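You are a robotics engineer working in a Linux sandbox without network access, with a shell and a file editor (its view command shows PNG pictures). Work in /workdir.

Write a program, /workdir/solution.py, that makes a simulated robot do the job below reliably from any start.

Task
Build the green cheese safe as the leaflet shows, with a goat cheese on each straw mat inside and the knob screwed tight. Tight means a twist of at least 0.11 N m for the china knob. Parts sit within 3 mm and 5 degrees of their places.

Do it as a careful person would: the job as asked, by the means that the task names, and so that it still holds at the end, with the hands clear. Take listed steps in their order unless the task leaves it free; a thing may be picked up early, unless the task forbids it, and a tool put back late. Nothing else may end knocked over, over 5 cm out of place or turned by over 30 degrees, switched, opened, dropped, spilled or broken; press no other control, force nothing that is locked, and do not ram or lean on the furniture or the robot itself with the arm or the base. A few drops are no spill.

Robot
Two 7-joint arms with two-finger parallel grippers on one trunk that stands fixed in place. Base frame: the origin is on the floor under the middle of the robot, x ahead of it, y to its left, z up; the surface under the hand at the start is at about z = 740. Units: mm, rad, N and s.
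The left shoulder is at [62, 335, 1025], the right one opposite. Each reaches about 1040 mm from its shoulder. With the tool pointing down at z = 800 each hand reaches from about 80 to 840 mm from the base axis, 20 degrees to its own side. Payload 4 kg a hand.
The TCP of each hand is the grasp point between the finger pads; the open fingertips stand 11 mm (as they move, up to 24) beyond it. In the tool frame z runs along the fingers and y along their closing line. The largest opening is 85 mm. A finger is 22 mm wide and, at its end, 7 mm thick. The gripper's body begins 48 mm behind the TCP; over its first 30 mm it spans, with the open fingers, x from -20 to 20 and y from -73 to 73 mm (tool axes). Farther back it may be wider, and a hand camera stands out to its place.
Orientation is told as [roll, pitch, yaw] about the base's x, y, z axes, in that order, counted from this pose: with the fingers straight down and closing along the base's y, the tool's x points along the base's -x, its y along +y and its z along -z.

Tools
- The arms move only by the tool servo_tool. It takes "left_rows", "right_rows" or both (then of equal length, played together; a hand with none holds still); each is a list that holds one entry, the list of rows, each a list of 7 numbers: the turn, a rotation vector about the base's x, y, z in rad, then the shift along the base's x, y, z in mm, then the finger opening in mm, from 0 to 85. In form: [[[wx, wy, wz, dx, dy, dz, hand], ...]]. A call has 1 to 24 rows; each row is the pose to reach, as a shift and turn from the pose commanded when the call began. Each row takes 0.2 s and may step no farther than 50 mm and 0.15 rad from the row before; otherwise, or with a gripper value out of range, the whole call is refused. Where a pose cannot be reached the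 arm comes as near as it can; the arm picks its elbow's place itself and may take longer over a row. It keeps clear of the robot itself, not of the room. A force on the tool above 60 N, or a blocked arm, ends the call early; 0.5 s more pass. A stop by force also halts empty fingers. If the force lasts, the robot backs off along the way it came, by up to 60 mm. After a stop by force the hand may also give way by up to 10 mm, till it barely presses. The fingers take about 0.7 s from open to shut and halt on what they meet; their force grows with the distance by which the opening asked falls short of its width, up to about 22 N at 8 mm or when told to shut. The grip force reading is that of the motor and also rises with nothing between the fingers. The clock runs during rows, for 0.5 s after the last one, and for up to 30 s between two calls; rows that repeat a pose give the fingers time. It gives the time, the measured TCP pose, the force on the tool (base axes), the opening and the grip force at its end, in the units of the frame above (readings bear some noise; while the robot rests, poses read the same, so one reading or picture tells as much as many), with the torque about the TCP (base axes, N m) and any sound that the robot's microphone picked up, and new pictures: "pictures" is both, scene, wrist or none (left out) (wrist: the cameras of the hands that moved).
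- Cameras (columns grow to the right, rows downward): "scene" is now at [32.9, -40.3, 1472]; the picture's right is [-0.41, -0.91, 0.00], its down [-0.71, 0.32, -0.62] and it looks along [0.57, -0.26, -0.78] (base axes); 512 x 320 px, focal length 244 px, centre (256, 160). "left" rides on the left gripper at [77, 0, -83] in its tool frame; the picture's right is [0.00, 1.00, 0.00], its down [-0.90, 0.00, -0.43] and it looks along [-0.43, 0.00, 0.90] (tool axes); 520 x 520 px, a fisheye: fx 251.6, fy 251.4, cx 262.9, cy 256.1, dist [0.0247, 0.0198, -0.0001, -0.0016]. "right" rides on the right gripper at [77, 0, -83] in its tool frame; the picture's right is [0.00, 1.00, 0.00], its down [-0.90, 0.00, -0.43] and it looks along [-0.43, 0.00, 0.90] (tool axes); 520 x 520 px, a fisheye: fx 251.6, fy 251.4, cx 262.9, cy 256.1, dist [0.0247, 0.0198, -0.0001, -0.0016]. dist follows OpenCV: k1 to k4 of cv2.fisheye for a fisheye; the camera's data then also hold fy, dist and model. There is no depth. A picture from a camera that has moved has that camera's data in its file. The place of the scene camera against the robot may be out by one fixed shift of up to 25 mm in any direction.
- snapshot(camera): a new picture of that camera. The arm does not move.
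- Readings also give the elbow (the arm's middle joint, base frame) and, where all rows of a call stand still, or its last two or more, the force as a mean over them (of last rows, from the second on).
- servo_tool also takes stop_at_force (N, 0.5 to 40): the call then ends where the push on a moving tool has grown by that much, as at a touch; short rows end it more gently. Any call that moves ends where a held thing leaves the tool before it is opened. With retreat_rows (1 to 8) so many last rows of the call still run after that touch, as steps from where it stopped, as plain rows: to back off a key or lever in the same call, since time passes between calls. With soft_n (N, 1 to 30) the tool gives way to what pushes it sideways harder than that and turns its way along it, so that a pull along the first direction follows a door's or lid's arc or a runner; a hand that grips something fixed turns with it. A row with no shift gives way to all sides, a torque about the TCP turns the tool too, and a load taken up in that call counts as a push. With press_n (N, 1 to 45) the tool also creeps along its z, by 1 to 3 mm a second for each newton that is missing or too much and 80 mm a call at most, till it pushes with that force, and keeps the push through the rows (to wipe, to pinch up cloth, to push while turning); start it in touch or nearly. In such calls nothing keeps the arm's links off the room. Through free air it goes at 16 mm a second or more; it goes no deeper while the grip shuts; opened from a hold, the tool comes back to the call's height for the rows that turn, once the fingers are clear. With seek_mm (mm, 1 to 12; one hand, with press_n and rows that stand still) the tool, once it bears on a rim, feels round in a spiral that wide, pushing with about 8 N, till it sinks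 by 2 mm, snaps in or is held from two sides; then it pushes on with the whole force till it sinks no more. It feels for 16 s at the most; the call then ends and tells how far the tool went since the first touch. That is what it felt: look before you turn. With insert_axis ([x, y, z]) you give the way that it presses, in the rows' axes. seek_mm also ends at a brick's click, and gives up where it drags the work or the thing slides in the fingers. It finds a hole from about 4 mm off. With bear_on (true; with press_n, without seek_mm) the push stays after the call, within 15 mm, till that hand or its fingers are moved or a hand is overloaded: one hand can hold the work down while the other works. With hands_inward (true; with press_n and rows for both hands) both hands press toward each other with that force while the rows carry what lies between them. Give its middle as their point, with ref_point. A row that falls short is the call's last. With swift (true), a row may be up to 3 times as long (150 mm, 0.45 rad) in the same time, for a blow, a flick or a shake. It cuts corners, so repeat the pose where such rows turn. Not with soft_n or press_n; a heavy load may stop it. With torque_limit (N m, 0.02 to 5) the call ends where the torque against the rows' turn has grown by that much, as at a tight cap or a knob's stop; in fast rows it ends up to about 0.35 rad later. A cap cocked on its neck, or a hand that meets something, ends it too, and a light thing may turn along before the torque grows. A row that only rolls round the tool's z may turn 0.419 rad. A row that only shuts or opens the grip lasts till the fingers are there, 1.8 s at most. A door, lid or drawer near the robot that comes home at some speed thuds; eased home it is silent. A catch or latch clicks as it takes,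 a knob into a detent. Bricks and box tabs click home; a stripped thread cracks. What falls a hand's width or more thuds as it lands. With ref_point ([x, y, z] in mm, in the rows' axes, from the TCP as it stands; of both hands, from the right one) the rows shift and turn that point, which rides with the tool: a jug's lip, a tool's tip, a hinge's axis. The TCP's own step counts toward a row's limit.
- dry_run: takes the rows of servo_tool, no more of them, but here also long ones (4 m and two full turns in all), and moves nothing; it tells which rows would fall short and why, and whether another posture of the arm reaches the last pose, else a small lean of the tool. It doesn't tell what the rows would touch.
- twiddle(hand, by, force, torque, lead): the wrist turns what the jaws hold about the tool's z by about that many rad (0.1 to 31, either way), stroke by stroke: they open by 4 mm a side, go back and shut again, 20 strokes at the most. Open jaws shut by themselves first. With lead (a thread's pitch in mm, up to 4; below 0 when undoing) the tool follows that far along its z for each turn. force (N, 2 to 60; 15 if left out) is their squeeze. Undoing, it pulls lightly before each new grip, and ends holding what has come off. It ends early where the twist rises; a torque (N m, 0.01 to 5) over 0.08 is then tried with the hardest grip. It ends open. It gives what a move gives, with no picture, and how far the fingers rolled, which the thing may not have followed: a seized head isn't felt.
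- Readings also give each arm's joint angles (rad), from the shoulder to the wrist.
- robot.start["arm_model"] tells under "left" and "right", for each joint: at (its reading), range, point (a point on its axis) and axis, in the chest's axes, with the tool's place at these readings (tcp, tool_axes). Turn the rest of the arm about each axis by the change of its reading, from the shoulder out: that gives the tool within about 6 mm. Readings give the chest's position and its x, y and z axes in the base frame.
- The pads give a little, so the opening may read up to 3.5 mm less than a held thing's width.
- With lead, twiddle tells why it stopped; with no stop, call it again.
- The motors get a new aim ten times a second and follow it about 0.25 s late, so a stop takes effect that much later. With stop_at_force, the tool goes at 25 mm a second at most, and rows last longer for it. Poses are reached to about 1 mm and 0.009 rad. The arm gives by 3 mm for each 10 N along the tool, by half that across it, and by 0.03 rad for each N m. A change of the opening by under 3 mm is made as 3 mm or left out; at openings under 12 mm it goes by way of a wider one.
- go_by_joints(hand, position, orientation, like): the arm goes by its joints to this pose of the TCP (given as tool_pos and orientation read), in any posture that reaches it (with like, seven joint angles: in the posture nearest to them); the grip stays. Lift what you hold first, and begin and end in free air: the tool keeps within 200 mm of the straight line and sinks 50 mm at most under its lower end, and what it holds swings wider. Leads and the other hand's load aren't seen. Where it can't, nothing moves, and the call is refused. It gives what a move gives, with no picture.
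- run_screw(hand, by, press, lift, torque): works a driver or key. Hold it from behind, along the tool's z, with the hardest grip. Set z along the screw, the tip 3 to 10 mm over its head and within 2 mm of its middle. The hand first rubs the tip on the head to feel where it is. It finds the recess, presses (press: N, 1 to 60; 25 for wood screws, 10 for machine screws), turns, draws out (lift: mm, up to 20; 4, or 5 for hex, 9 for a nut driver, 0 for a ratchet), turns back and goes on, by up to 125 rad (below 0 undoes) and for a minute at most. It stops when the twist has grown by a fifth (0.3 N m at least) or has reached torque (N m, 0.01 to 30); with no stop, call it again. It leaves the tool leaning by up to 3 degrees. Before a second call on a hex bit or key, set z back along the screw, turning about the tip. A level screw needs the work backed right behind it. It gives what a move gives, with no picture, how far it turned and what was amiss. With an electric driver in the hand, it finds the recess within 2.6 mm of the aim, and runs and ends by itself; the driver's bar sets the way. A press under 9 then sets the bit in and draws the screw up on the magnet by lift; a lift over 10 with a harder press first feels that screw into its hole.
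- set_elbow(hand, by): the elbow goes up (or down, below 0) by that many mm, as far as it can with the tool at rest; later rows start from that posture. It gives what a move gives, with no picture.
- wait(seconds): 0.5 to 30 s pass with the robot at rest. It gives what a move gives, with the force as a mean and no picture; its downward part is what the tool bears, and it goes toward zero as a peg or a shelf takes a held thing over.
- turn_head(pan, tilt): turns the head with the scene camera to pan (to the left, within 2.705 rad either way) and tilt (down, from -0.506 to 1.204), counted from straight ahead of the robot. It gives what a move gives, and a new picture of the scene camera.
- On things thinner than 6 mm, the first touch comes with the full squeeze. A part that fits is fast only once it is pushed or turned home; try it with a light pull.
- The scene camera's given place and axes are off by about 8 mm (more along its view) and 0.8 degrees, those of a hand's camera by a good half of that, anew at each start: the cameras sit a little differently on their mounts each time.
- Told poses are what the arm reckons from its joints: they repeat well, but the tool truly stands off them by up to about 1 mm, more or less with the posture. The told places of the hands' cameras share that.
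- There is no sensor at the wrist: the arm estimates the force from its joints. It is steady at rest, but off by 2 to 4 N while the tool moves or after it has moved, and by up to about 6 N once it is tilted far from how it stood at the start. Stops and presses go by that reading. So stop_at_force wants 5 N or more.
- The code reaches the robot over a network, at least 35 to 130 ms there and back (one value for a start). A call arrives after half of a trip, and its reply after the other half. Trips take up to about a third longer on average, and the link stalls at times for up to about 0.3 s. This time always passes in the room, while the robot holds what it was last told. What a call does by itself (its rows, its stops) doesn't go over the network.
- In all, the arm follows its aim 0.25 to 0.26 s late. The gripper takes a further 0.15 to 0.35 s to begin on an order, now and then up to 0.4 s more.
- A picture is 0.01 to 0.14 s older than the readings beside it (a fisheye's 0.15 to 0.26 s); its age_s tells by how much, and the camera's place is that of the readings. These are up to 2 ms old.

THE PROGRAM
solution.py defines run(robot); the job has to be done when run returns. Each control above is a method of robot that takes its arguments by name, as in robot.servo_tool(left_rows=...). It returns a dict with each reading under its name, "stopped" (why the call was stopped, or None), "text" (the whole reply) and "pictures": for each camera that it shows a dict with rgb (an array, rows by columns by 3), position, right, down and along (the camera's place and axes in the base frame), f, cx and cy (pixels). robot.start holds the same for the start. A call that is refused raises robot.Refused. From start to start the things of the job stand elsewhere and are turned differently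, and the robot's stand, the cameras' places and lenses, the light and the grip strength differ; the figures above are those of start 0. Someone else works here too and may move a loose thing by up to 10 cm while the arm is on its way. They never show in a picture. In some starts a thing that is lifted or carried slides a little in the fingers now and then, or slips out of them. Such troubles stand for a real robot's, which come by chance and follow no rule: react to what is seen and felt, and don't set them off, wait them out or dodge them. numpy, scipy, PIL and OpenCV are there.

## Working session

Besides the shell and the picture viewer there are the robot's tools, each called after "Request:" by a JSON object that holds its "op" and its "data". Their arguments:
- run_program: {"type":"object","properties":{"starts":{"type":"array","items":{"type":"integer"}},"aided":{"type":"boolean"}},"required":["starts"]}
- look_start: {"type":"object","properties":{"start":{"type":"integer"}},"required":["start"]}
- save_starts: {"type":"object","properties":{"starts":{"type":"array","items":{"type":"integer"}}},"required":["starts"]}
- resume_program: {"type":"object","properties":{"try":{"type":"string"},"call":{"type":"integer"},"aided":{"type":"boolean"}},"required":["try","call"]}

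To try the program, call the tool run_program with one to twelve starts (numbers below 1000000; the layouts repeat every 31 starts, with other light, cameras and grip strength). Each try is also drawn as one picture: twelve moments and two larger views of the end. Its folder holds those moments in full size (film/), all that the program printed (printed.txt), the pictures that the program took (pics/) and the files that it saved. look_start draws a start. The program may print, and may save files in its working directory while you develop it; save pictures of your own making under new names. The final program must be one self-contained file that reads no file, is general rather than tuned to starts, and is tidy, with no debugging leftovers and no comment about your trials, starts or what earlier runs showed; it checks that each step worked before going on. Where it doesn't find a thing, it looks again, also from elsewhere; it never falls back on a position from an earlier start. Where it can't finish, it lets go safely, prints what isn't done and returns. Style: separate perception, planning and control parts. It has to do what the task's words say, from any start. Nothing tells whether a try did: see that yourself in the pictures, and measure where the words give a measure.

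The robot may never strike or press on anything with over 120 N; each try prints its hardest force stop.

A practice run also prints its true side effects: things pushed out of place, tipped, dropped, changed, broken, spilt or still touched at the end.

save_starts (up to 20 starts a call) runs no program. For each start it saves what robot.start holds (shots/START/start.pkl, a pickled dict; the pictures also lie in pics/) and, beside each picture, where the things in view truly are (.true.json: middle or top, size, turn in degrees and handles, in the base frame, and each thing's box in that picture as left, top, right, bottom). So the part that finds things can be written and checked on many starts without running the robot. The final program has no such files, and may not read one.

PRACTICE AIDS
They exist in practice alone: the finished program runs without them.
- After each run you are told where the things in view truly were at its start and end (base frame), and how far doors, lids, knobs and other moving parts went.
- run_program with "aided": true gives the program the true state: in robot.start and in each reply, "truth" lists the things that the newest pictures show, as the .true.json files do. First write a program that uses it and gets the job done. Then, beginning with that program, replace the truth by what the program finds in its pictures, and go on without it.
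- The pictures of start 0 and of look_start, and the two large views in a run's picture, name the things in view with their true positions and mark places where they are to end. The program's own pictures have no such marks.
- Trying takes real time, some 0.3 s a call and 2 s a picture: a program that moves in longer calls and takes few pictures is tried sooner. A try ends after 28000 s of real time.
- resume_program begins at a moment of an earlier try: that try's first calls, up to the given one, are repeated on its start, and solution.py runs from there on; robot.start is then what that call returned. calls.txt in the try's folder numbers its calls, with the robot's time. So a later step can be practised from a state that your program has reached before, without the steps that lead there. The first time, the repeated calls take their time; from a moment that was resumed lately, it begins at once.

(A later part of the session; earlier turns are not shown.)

View /workdir/v/a.png

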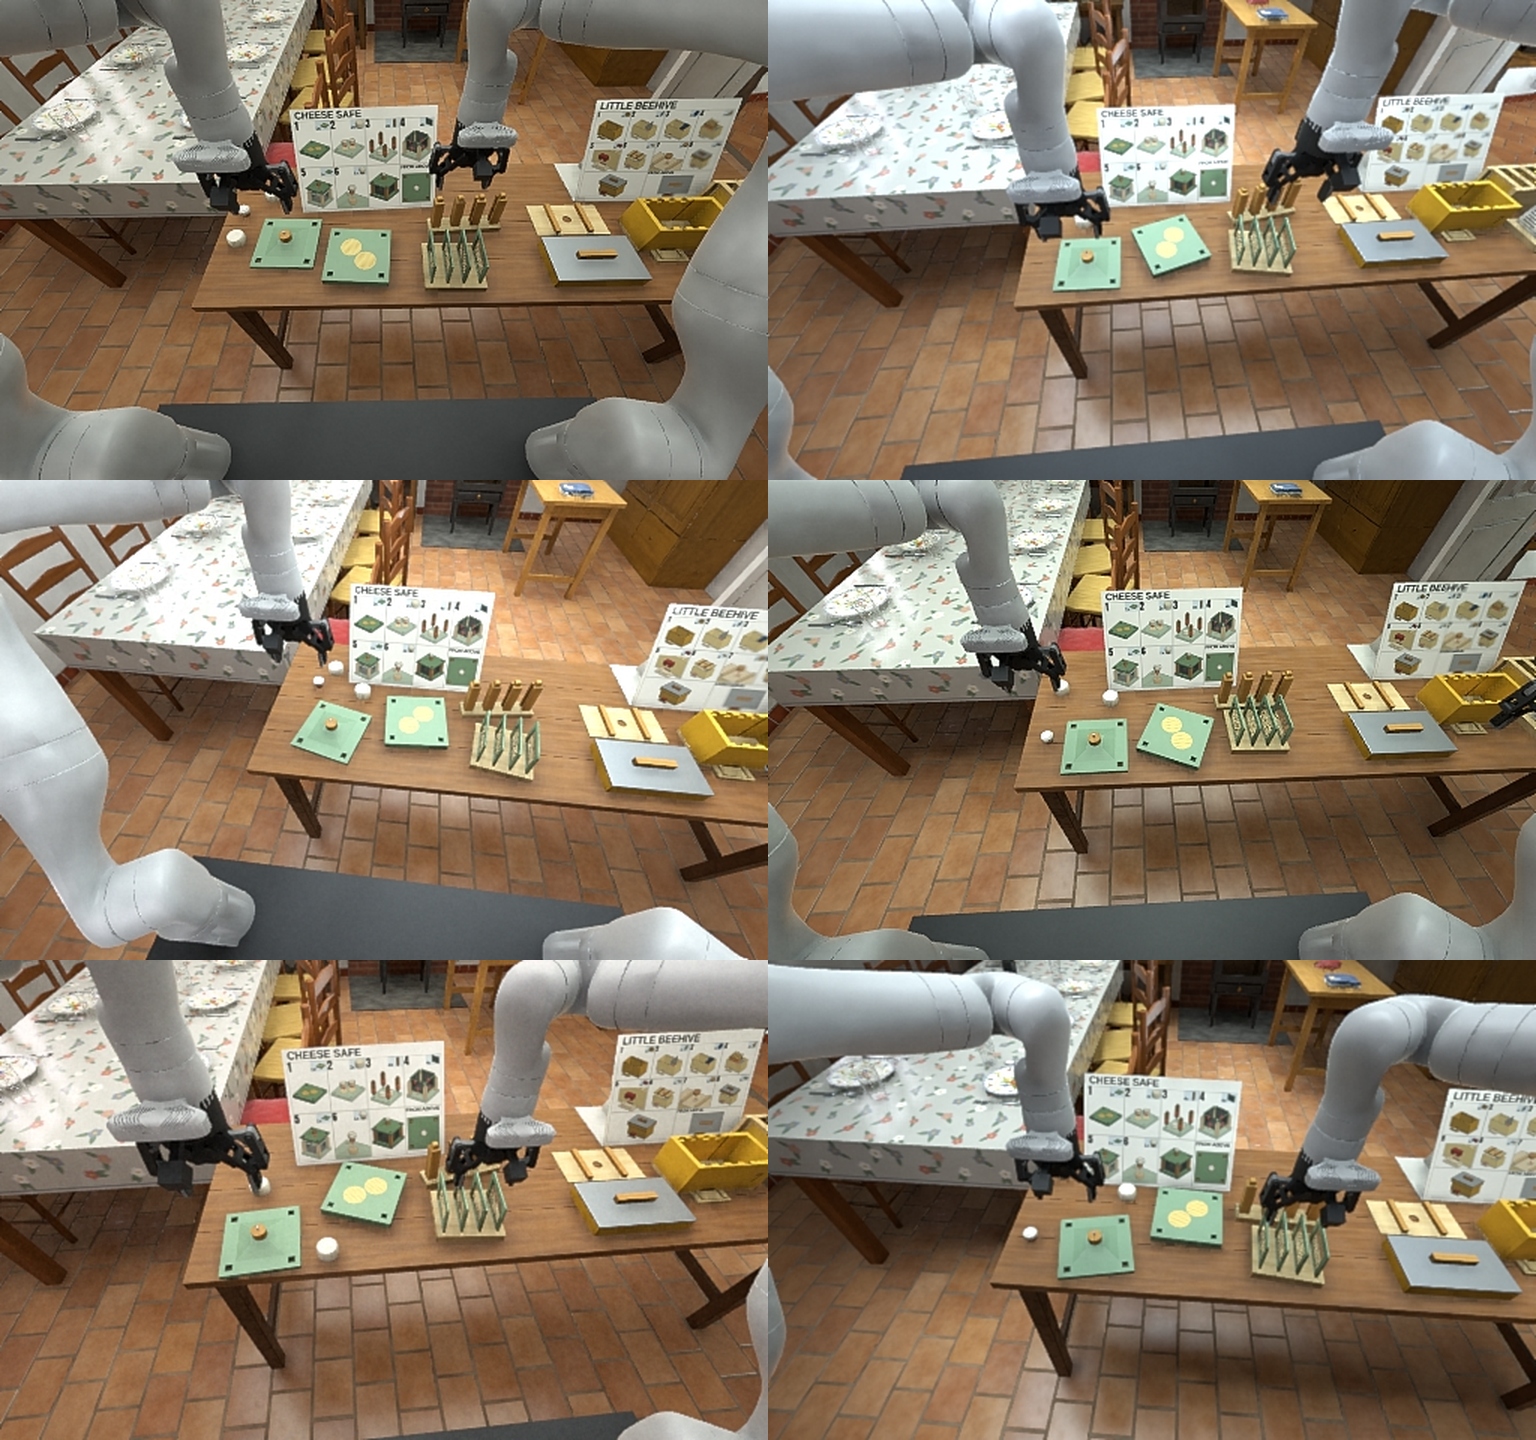

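```bash
cd /workdir; mkdir -p dev; cat > dev/xlib.py <<'E'
import numpy as np, cv2, pickle, json
from scipy.spatial.transform import Rotation as Rot
R0=np.diag([-1.,1.,-1.])
def Rof(rpy): return Rot.from_euler('xyz',rpy).as_matrix()@R0
def down(yaw=0,pitch=0,roll=0): return Rof([roll,pitch,yaw])
class Bot:
    def __init__(s,robot):
        s.r=robot; s.last=robot.start; s.n=0
        s.p={h:np.array(s.last[h+'_tool_pos'],float) for h in('left','right')}
        s.R={h:Rof(s.last[h+'_orientation']) for h in('left','right')}
        s.w={h:min(85,s.last[h+'_gripper_width']) for h in('left','right')}
    def sync(s,h):
        s.p[h]=np.array(s.last[h+'_tool_pos'],float); s.R[h]=Rof(s.last[h+'_orientation'])
    def go(s,h,p=None,R=None,w=None,step=45,rot=.14,hold=0,**k):
        p=s.p[h] if p is None else np.array(p,float); R=s.R[h] if R is None else R
        if w is not None: s.w[h]=w
        while True:
            d=p-s.p[h]; rv=Rot.from_matrix(R@s.R[h].T).as_rotvec()
            n=int(max(1,np.ceil(np.linalg.norm(d)/step),np.ceil(np.linalg.norm(rv)/rot)))
            m=min(n,24-hold)
            rows=[[*map(float,rv*i/n),*map(float,d*i/n),float(s.w[h])] for i in range(1,m+1)]
            if m==n: rows+=[rows[-1]]*hold
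            s.last=s.r.servo_tool(**{h+'_rows':[rows]},**k)
            if s.last['stopped'] or k.get('press_n') or k.get('soft_n'):
                s.sync(h); return s.last
            s.p[h]=s.p[h]+d*m/n; s.R[h]=Rot.from_rotvec(rv*m/n).as_matrix()@s.R[h]
            if m==n: return s.last
    def show(s,h,tag=''):
        l=s.last
        print(tag,h,'t',l['time_s'],'cmd',np.round(s.p[h],1),'pos',l[h+'_tool_pos'],l[h+'_orientation'],'F',l[h+'_contact_force'],'T',l[h+'_torque'],'w',l[h+'_gripper_width'],l[h+'_finger_force'],'stop',l['stopped'])
    def snap(s,c,name):
        r=s.r.snapshot(camera=c); p=r['pictures'][c]
        pickle.dump({k:v for k,v in r.items()},open(name+'.pkl','wb'))
        cv2.imwrite(name+'.png',p['rgb'][:,:,::-1]); return p
    def look(s,h,target,dist,R,name):
        cam=R@np.array([77,0,-83.]); al=R@np.array([-.43,0,.90])
        s.go(h,np.array(target)-al*dist-cam,R,hold=2); s.show(h,name); return s.snap(h,name)
E
cat > dev/e1.py <<'E'
def run(robot):
    b=Bot(robot)
    print(robot.start.keys())
    b.go('right',[450,-400,1050],down())
    # leaflet
    R=down(0,-0.62)
    for i,(y,z) in enumerate([(150,935),(30,935),(-80,935),(-80,830),(30,830),(150,830)]):
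        x=811-96+ (z-740)*0.47
        b.look('left',[x,y,z],210,R,f'leaf{i}')
    print(b.last['text'])
    b.go('left',[480,100,950],down())
    b.look('left',[527,54,768],210,down(),'floor')
    b.go('left',[480,200,950],down())
    b.look('left',[585,264,780],200,down(),'roof')
    b.look('left',[703,417,760],175,down(),'knob')
    b.look('left',[595,413,760],175,down(),'cheese')
    b.go('left',[450,350,1000],down())
    b.look('right',[490,-204,840],170,down(),'panels')
    b.look('right',[490,-141,820],190,down(-1.2),'panels2')
    b.go('right',[500,-259,950],down())
    b.look('right',[640,-200,874],160,down(),'posts')
    b.look('right',[640,-317,874],160,down(),'posts2')
    b.look('right',[640,-259,874],170,down(0,0.43),'posts3')
E
cat dev/xlib.py dev/e1.py > solution.py
```

```text
(no output)
```

Request:
{"op": "run_program", "data": {"starts": [1], "aided": true}}

```text
start 1: the program ran to its end; ended at 40 s after 35 calls; force stops 0; side effects: none; picture: runs/004_start1/film.png
truly, at the start (base frame, mm): cheese safe floor middle [527.0, 54.0, 754.0], turned 177.0 degrees; grooved post middle [635.0, -172.0, 810.0], turned -87.0 degrees; gauze panel middle [492.0, -141.0, 794.0], turned -1.0 degrees; grooved post middle [638.0, -230.0, 810.0], turned -87.0 degrees; gauze panel middle [491.0, -183.0, 794.0], turned -1.0 degrees; grooved post middle [641.0, -288.0, 810.0], turned 3.0 degrees; gauze panel middle [490.0, -225.0, 794.0], turned -1.0 degrees; grooved post middle [644.0, -346.0, 810.0], turned 3.0 degrees; gauze panel middle [489.0, -267.0, 794.0], turned -1.0 degrees; goat cheese middle [777.0, 342.0, 756.0], turned -175.0 degrees; goat cheese middle [595.0, 413.0, 756.0], turned 14.0 degrees; cheese safe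 roof middle [585.0, 264.0, 768.0], turned -92.0 degrees; china knob middle [703.0, 417.0, 757.0], turned -69.0 degrees; panel holder middle [490.0, -204.0, 752.0], turned -91.0 degrees; post holder middle [640.0, -259.0, 750.0], turned -87.0 degrees; cheese safe leaflet middle [811.0, 31.0, 873.0], turned -88.0 degrees
truly, at the end (base frame, mm): cheese safe floor middle [527.0, 54.0, 754.0], turned 177.0 degrees; grooved post middle [635.0, -172.0, 810.0], turned -87.0 degrees; gauze panel middle [492.0, -141.0, 794.0], turned -1.0 degrees; grooved post middle [638.0, -230.0, 810.0], turned -87.0 degrees; gauze panel middle [491.0, -183.0, 794.0], turned -1.0 degrees; grooved post middle [641.0, -288.0, 810.0], turned 3.0 degrees; gauze panel middle [490.0, -225.0, 794.0], turned -1.0 degrees; grooved post middle [644.0, -346.0, 810.0], turned 3.0 degrees; gauze panel middle [489.0, -267.0, 794.0], turned -1.0 degrees; goat cheese middle [777.0, 342.0, 756.0], turned -175.0 degrees; goat cheese middle [595.0, 413.0, 756.0], turned 14.0 degrees; cheese safe roof middle [585.0, 264.0, 768.0], turned -92.0 degrees; china knob middle [703.0, 417.0, 757.0], turned -69.0 degrees; post holder middle [640.0, -259.0, 750.0], turned -87.0 degrees; panel holder middle [490.0, -204.0, 752.0], turned -91.0 degrees; cheese safe leaflet middle [811.0, 31.0, 873.0], turned -88.0 degrees
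0, 0.5, 0.9] T [0.08, 0.28, -0.01] w 85.3 0.0 stop None
leaf5 left t 13.3 cmd [684.9 150.  908.5] pos [684.8, 150.1, 908.7] [-0.002, -0.62, -0.002] F [-3.4, -0.6, -0.2] T [0.17, -0.48, 0.18] w 85.3 0.0 stop None
time_s: 13.3
left_tool_pos: [684.8, 150.1, 908.7]
left_orientation: [-0.002, -0.62, -0.002]
left_contact_force: [-3.4, -0.6, -0.2]
left_mean force: [-2.38, 0.26, -0.06]
left_torque: [0.17, -0.48, 0.18]
left_gripper_width: 85.3
left_finger_force: 0.0
left_joint angles: [0.293, 0.625, -0.134, 1.67, 0.869, 0.387, 2.025]
left_elbow: [296.0, 264.9, 1367.1]
right_tool_pos: [450.2, -399.9, 1050.6]
right_orientation: [0.0, 0.002, -0.002]
right_contact_force: [0.3, -0.1, 0.4]
right_mean force: [0.35, -0.1, 0.49]
right_torque: [-0.11, -0.02, 0.08]
right_gripper_width: 85.3
right_finger_force: 0.1
right_joint angles: [-0.817, 0.33, -0.867, 1.573, 0.255, 1.36, 3.06]
right_elbow: [144.0, -431.0, 1425.0]
left joints allow a turn about the tool's z of: [1.222, -6.283]
chest position: [-0.0, -0.1, 1024.9]
chest axes: [[1.0, 0.0, 0.0], [0.0, 1.0, 0.0], [0.0, 0.0, 1.0]]
head pan, tilt: [-0.005, 0.92]
floor left t 16.8 cmd [513.7  54.  874. ] pos [513.9, 53.8, 873.4] [0.0, 0.0, 0.0] F [1.0, 0.2, -1.1] T [-0.07, 0.26, -0.04] w 85.3 0.0 stop None
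roof left t 20.4 cmd [576. 264. 877.] pos [576.1, 264.4, 876.7] [-0.002, 0.0, 0.0] F [-2.9, 1.0, -0.5] T [-0.12, -0.29, -0.1] w 85.3 0.1 stop None
knob left t 22.5 cmd [704.8 417.  834.5] pos [705.0, 417.4, 834.0] [-0.002, 0.0, 0.0] F [0.6, 2.5, 0.4] T [-0.45, 0.12, -0.03] w 85.3 0.0 stop None
cheese left t 24.3 cmd [596.8 413.  834.5] pos [596.4, 413.0, 834.7] [-0.002, 0.0, 0.0] F [-1.1, 0.5, -0.7] T [-0.03, -0.11, -0.07] w 85.3 0.0 stop None
panels right t 28.4 cmd [ 493.9 -204.   910. ] pos [493.9, -203.7, 909.6] [-0.002, 0.002, -0.002] F [-0.4, 0.9, -0.1] T [-0.32, -0.12, 0.11] w 85.3 0.0 stop None
panels2 right t 31.4 cmd [ 488.3 -136.6  908. ] pos [488.6, -136.7, 907.9] [-0.005, 0.0, -1.201] F [-0.5, 0.5, 1.3] T [-0.2, -0.09, -0.11] w 85.3 0.1 stop None
posts right t 35.7 cmd [ 648.2 -200.   935. ] pos [647.6, -199.6, 934.8] [-0.002, 0.0, -0.002] F [-0.2, -0.1, 1.2] T [-0.04, 0.02, 0.02] w 85.3 0.1 stop None
posts2 right t 37.5 cmd [ 648.2 -317.   935. ] pos [647.4, -317.2, 935.2] [-0.002, 0.0, -0.002] F [-1.2, 1.1, 0.7] T [-0.33, -0.14, -0.05] w 85.3 0.0 stop None
posts3 right t 39.8 cmd [ 672.7 -259.   936. ] pos [664.5, -273.6, 934.6] [-0.002, 0.314, 0.003] F [0.0, 0.3, -0.2] T [-0.2, 0.09, 0.05] w 85.3 0.0 stop None
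```

```bash
cd /workdir; ls runs/004_start1 runs/004_start1/*/ | head -90; cat runs/004_start1/calls.txt | cut -c1-200 | head; cat > dev/mont.py <<'E'
import sys,cv2,numpy as np
# mont.py out cols scale rot180 files...
out,cols,sc,rot=sys.argv[1],int(sys.argv[2]),float(sys.argv[3]),int(sys.argv[4])
ims=[cv2.imread(f) for f in sys.argv[5:]]
ims=[cv2.resize(m[::-1,::-1] if rot else m,None,fx=sc,fy=sc,interpolation=cv2.INTER_CUBIC if sc>1 else cv2.INTER_AREA) for m in ims]
h=max(m.shape[0] for m in ims);w=max(m.shape[1] for m in ims)
W=np.zeros((h*((len(ims)+cols-1)//cols),w*cols,3),np.uint8)
for i,m in enumerate(ims): W[i//cols*h:i//cols*h+m.shape[0],i%cols*w:i%cols*w+m.shape[1]]=m
cv2.imwrite(out,W)
E
python3 dev/mont.py v/a.png 3 1 1 runs/004_start1/leaf?.png
```

```text
runs/004_start1:
calls.txt
cheese.pkl
cheese.png
film
film.png
floor.pkl
floor.png
knob.pkl
knob.png
leaf0.pkl
leaf0.png
leaf1.pkl
leaf1.png
leaf2.pkl
leaf2.png
leaf3.pkl
leaf3.png
leaf4.pkl
leaf4.png
leaf5.pkl
leaf5.png
panels.pkl
panels.png
panels2.pkl
panels2.png
pics
posts.pkl
posts.png
posts2.pkl
posts2.png
posts3.pkl
posts3.png
printed.txt
roof.pkl
roof.png
solution.py

runs/004_start1/film/:
00_0s.png
01_6s.png
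02_6s.png
03_12s.png
04_17s.png
05_23s.png
06_23s.png
07_28s.png
08_34s.png
09_40s.png
10_40s.png
11_40s.png

runs/004_start1/pics/:
000_left.json
000_left.png
000_right.json
000_right.png
000_scene.json
000_scene.png
003_left.json
003_left.png
006_left.json
006_left.png
008_left.json
008_left.png
010_left.json
010_left.png
013_left.json
013_left.png
015_left.json
015_left.png
019_left.json
019_left.png
022_left.json
022_left.png
025_left.json
025_left.png
027_left.json
027_left.png
031_right.json
031_right.png
033_right.json
033_right.png
037_right.json
037_right.png
039_right.json
039_right.png
042_right.json
042_right.png
1 1.8 s servo_tool
2 4.4 s servo_tool
3 4.5 s snapshot
4 6.2 s servo_tool
5 6.3 s snapshot
6 7.9 s servo_tool
7 8.0 s snapshot
8 9.6 s servo_tool
9 9.9 s snapshot
10 11.6 s servo_tool
```

View /workdir/v/a.png

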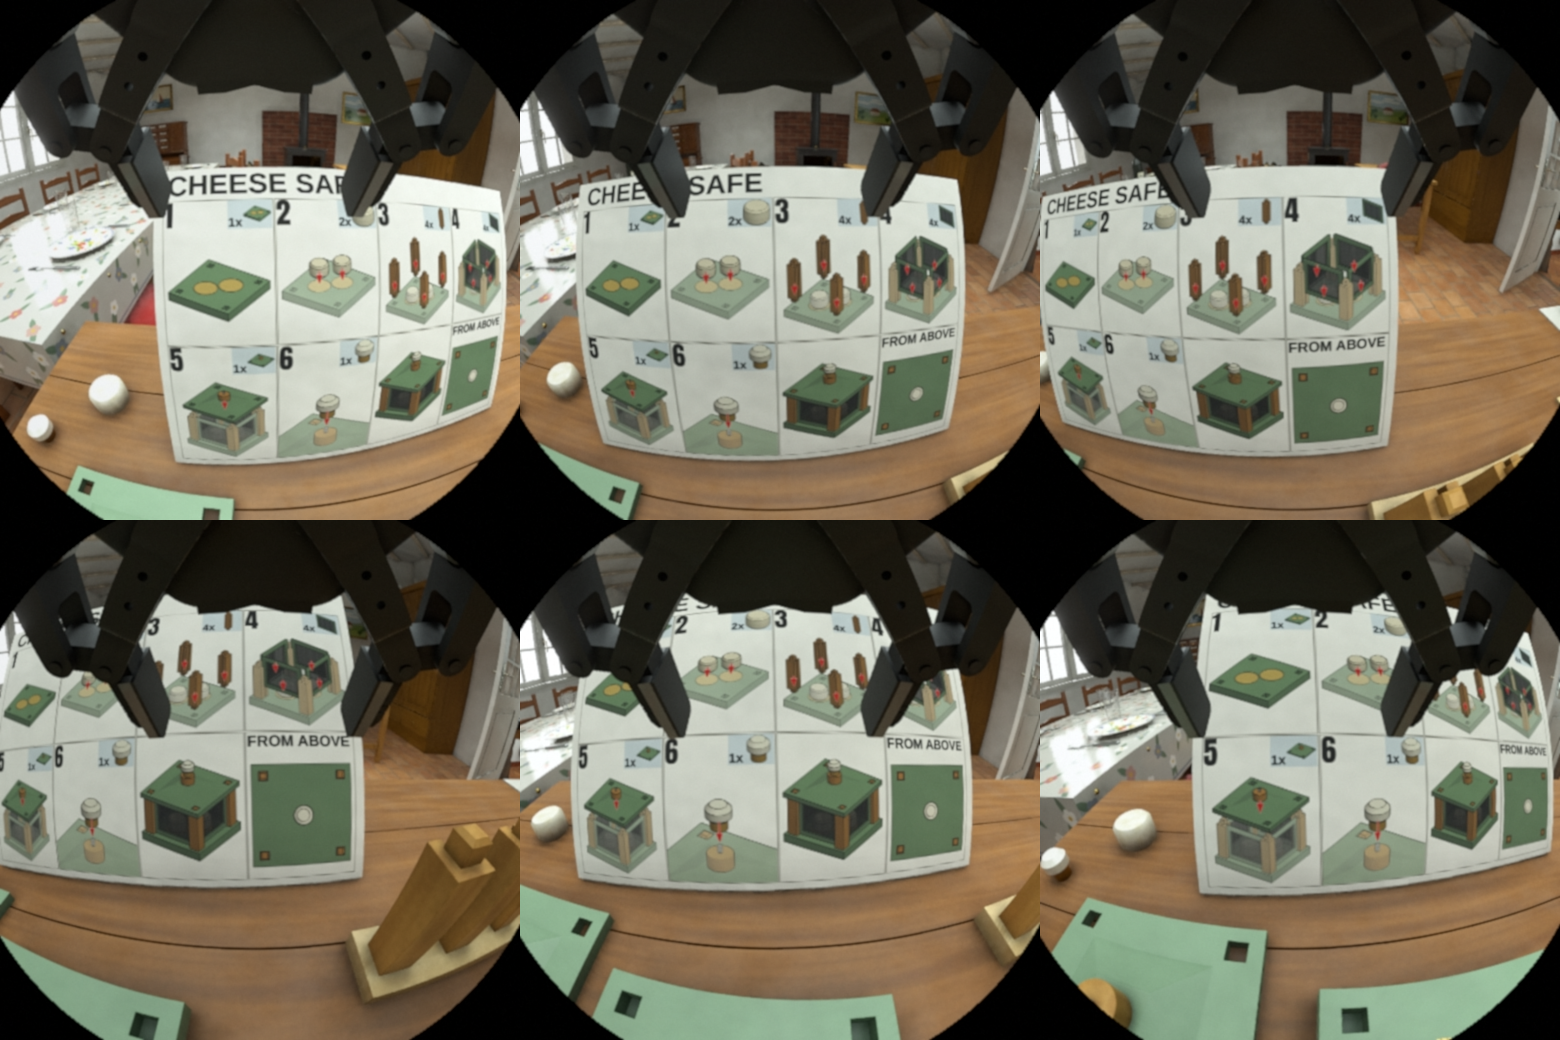

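```bash
cd /workdir; r=runs/004_start1; python3 dev/mont.py v/a.png 2 1.5 1 $r/floor.png $r/roof.png $r/knob.png $r/cheese.png;  python3 dev/mont.py v/b.png 2 1.5 1 $r/panels.png $r/panels2.png $r/posts.png $r/posts2.png
```

```text
(no output)
```

View /workdir/v/a.png

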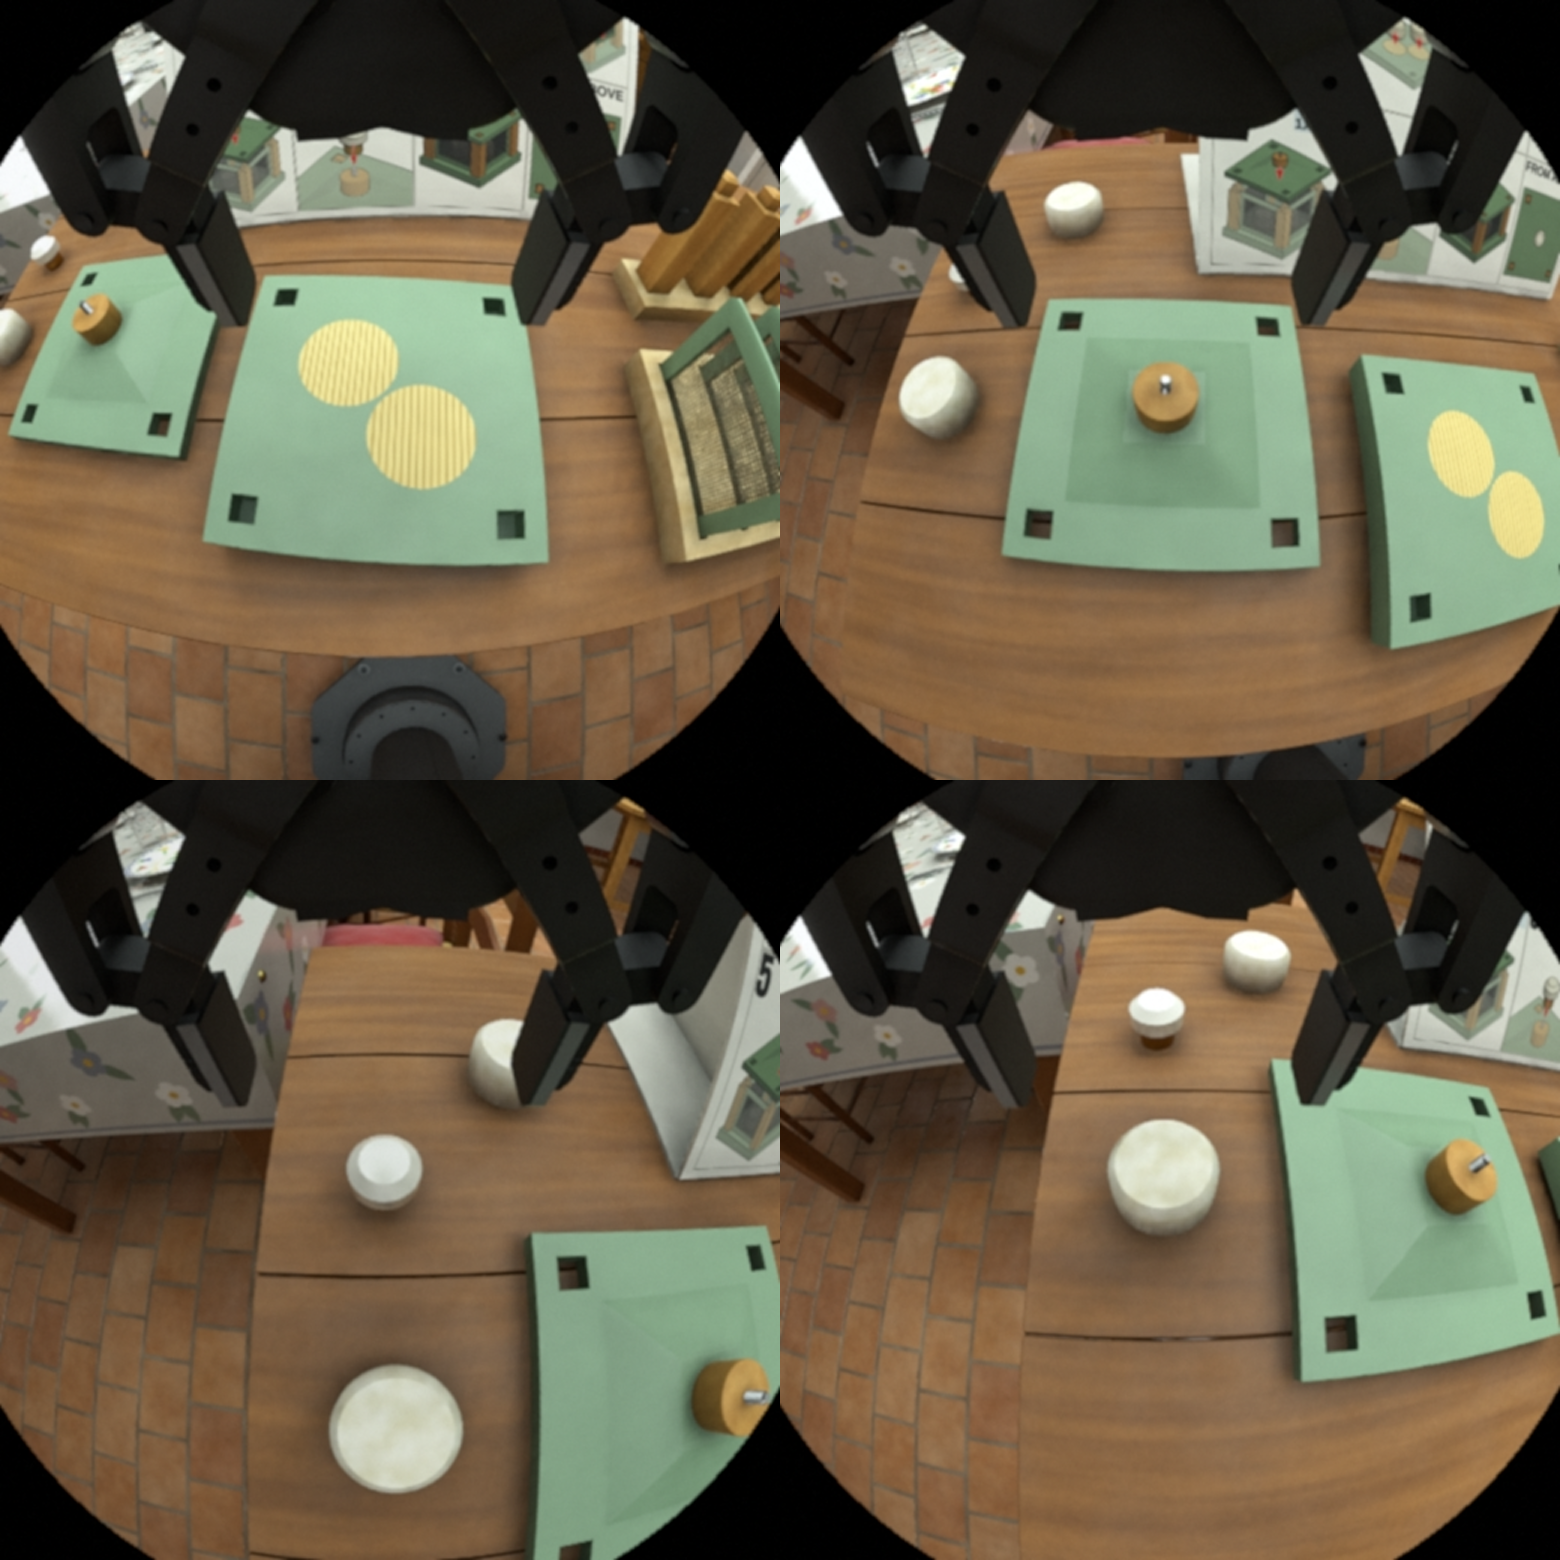

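View /workdir/v/b.png

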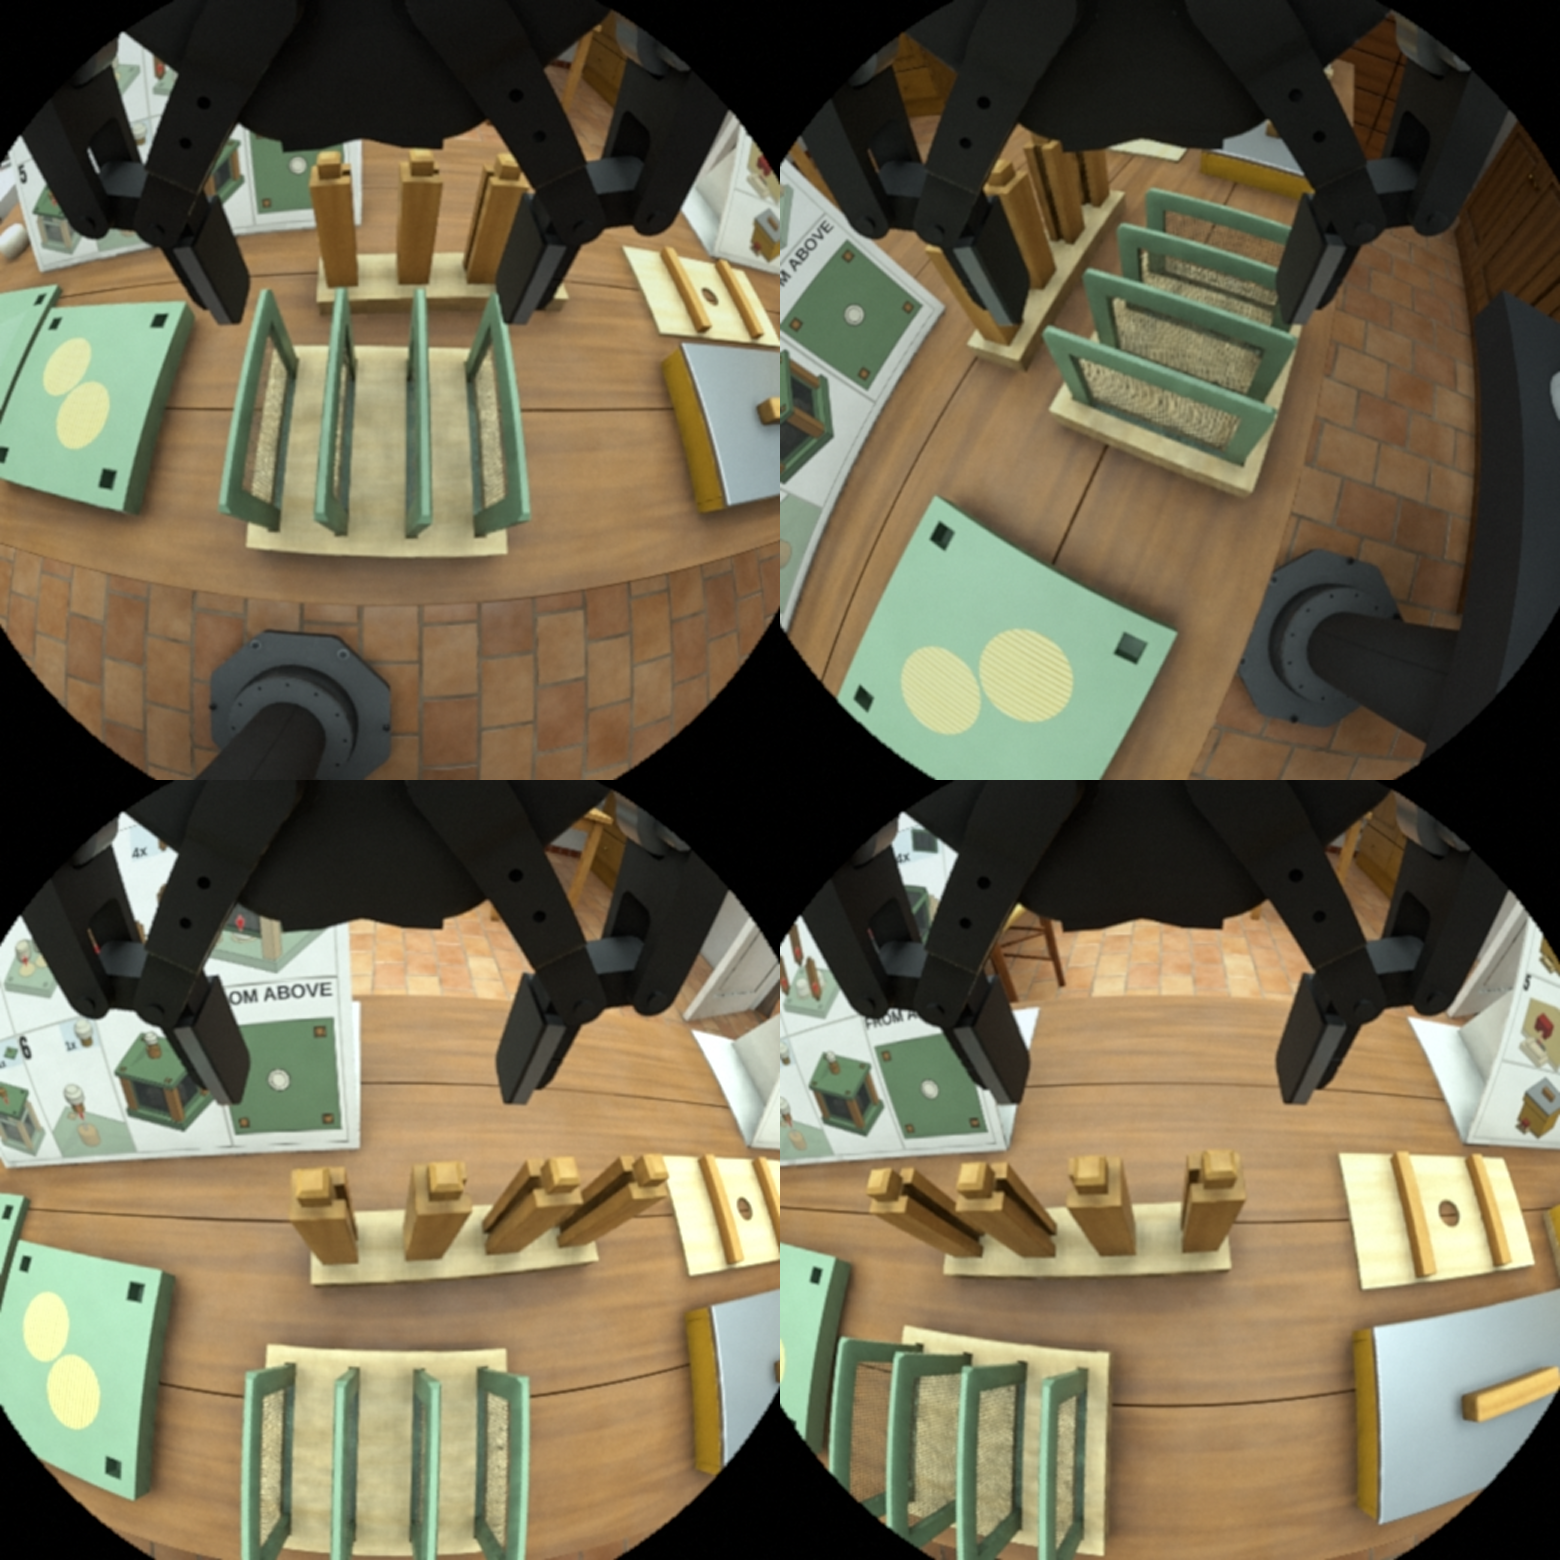

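```bash
cd /workdir; cat > dev/vis.py <<'E'
import numpy as np, cv2, pickle, json
def load(f):
    if f.endswith('.pkl'):
        r=pickle.load(open(f,'rb')); return list(r['pictures'].values())[0]
    p=json.load(open(f[:-4]+'.json')); p['rgb']=cv2.imread(f)[:,:,::-1].copy(); return p
def proj(p,X):
    X=np.asarray(X,float); M=np.array([p['right'],p['down'],p['along']],float)
    c=(X-np.array(p['position']))@M.T
    if 'dist' not in p:
        return np.stack([p['cx']+p['f']*c[...,0]/c[...,2],p['cy']+p['f']*c[...,1]/c[...,2]],-1)
    r=np.hypot(c[...,0],c[...,1])+1e-9; t=np.arctan2(r,c[...,2]); k=p['dist']; t2=t*t
    td=t*(1+t2*(k[0]+t2*(k[1]+t2*(k[2]+t2*k[3]))))
    return np.stack([p['cx']+p['f']*td*c[...,0]/r,p['cy']+p['fy']*td*c[...,1]/r],-1)
def rect(p,o,u,v,half,res=4,grid=10):
    # image x along u, image y along v
    hx,hy=(half,half) if np.isscalar(half) else half
    a=np.arange(-hx*res,hx*res+1)/res; b=np.arange(-hy*res,hy*res+1)/res
    A,B=np.meshgrid(a,b)
    X=np.array(o,float)+A[...,None]*np.array(u)+B[...,None]*np.array(v)
    m=proj(p,X).astype(np.float32)
    im=cv2.remap(p['rgb'],m[...,0],m[...,1],cv2.INTER_CUBIC)[:,:,::-1].copy()
    if grid:
        for x in range(-int(hx)//grid*grid,int(hx)+1,grid):
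            for y in range(-int(hy)//grid*grid,int(hy)+1,grid):
                cv2.circle(im,(int((x+hx)*res),int((y+hy)*res)),1 if (x%50 or y%50) else 3,(255,0,255) if x and y else (0,0,255),-1)
    return im
def top(p,c,yaw,half,res=4,grid=10):
    a=np.radians(yaw); ex=np.array([np.cos(a),np.sin(a),0]); ey=np.array([-np.sin(a),np.cos(a),0])
    return rect(p,c,-ey,-ex,half,res,grid)
def mont(ims,cols,out):
    h=max(m.shape[0] for m in ims);w=max(m.shape[1] for m in ims)
    W=np.zeros((h*((len(ims)+cols-1)//cols),w*cols,3),np.uint8)
    for i,m in enumerate(ims):
        if m.ndim==2: m=np.dstack([m]*3)
        W[i//cols*h:i//cols*h+m.shape[0],i%cols*w:i%cols*w+m.shape[1]]=m
    cv2.imwrite(out,W)
E
python3 - <<'E'
import sys; sys.path.insert(0,'dev')
from vis import *
r='runs/004_start1/'
mont([top(load(r+'floor.pkl'),[527,54,768],-3,100,3.5),top(load(r+'roof.pkl'),[585,264,752],-2,100,3.5),
 top(load(r+'posts.pkl'),[640,-200,874],3,(50,25),7),top(load(r+'posts2.pkl'),[640,-317,874],3,(50,25),7)],2,'v/a.png')
E
```

```text
(no output)
```

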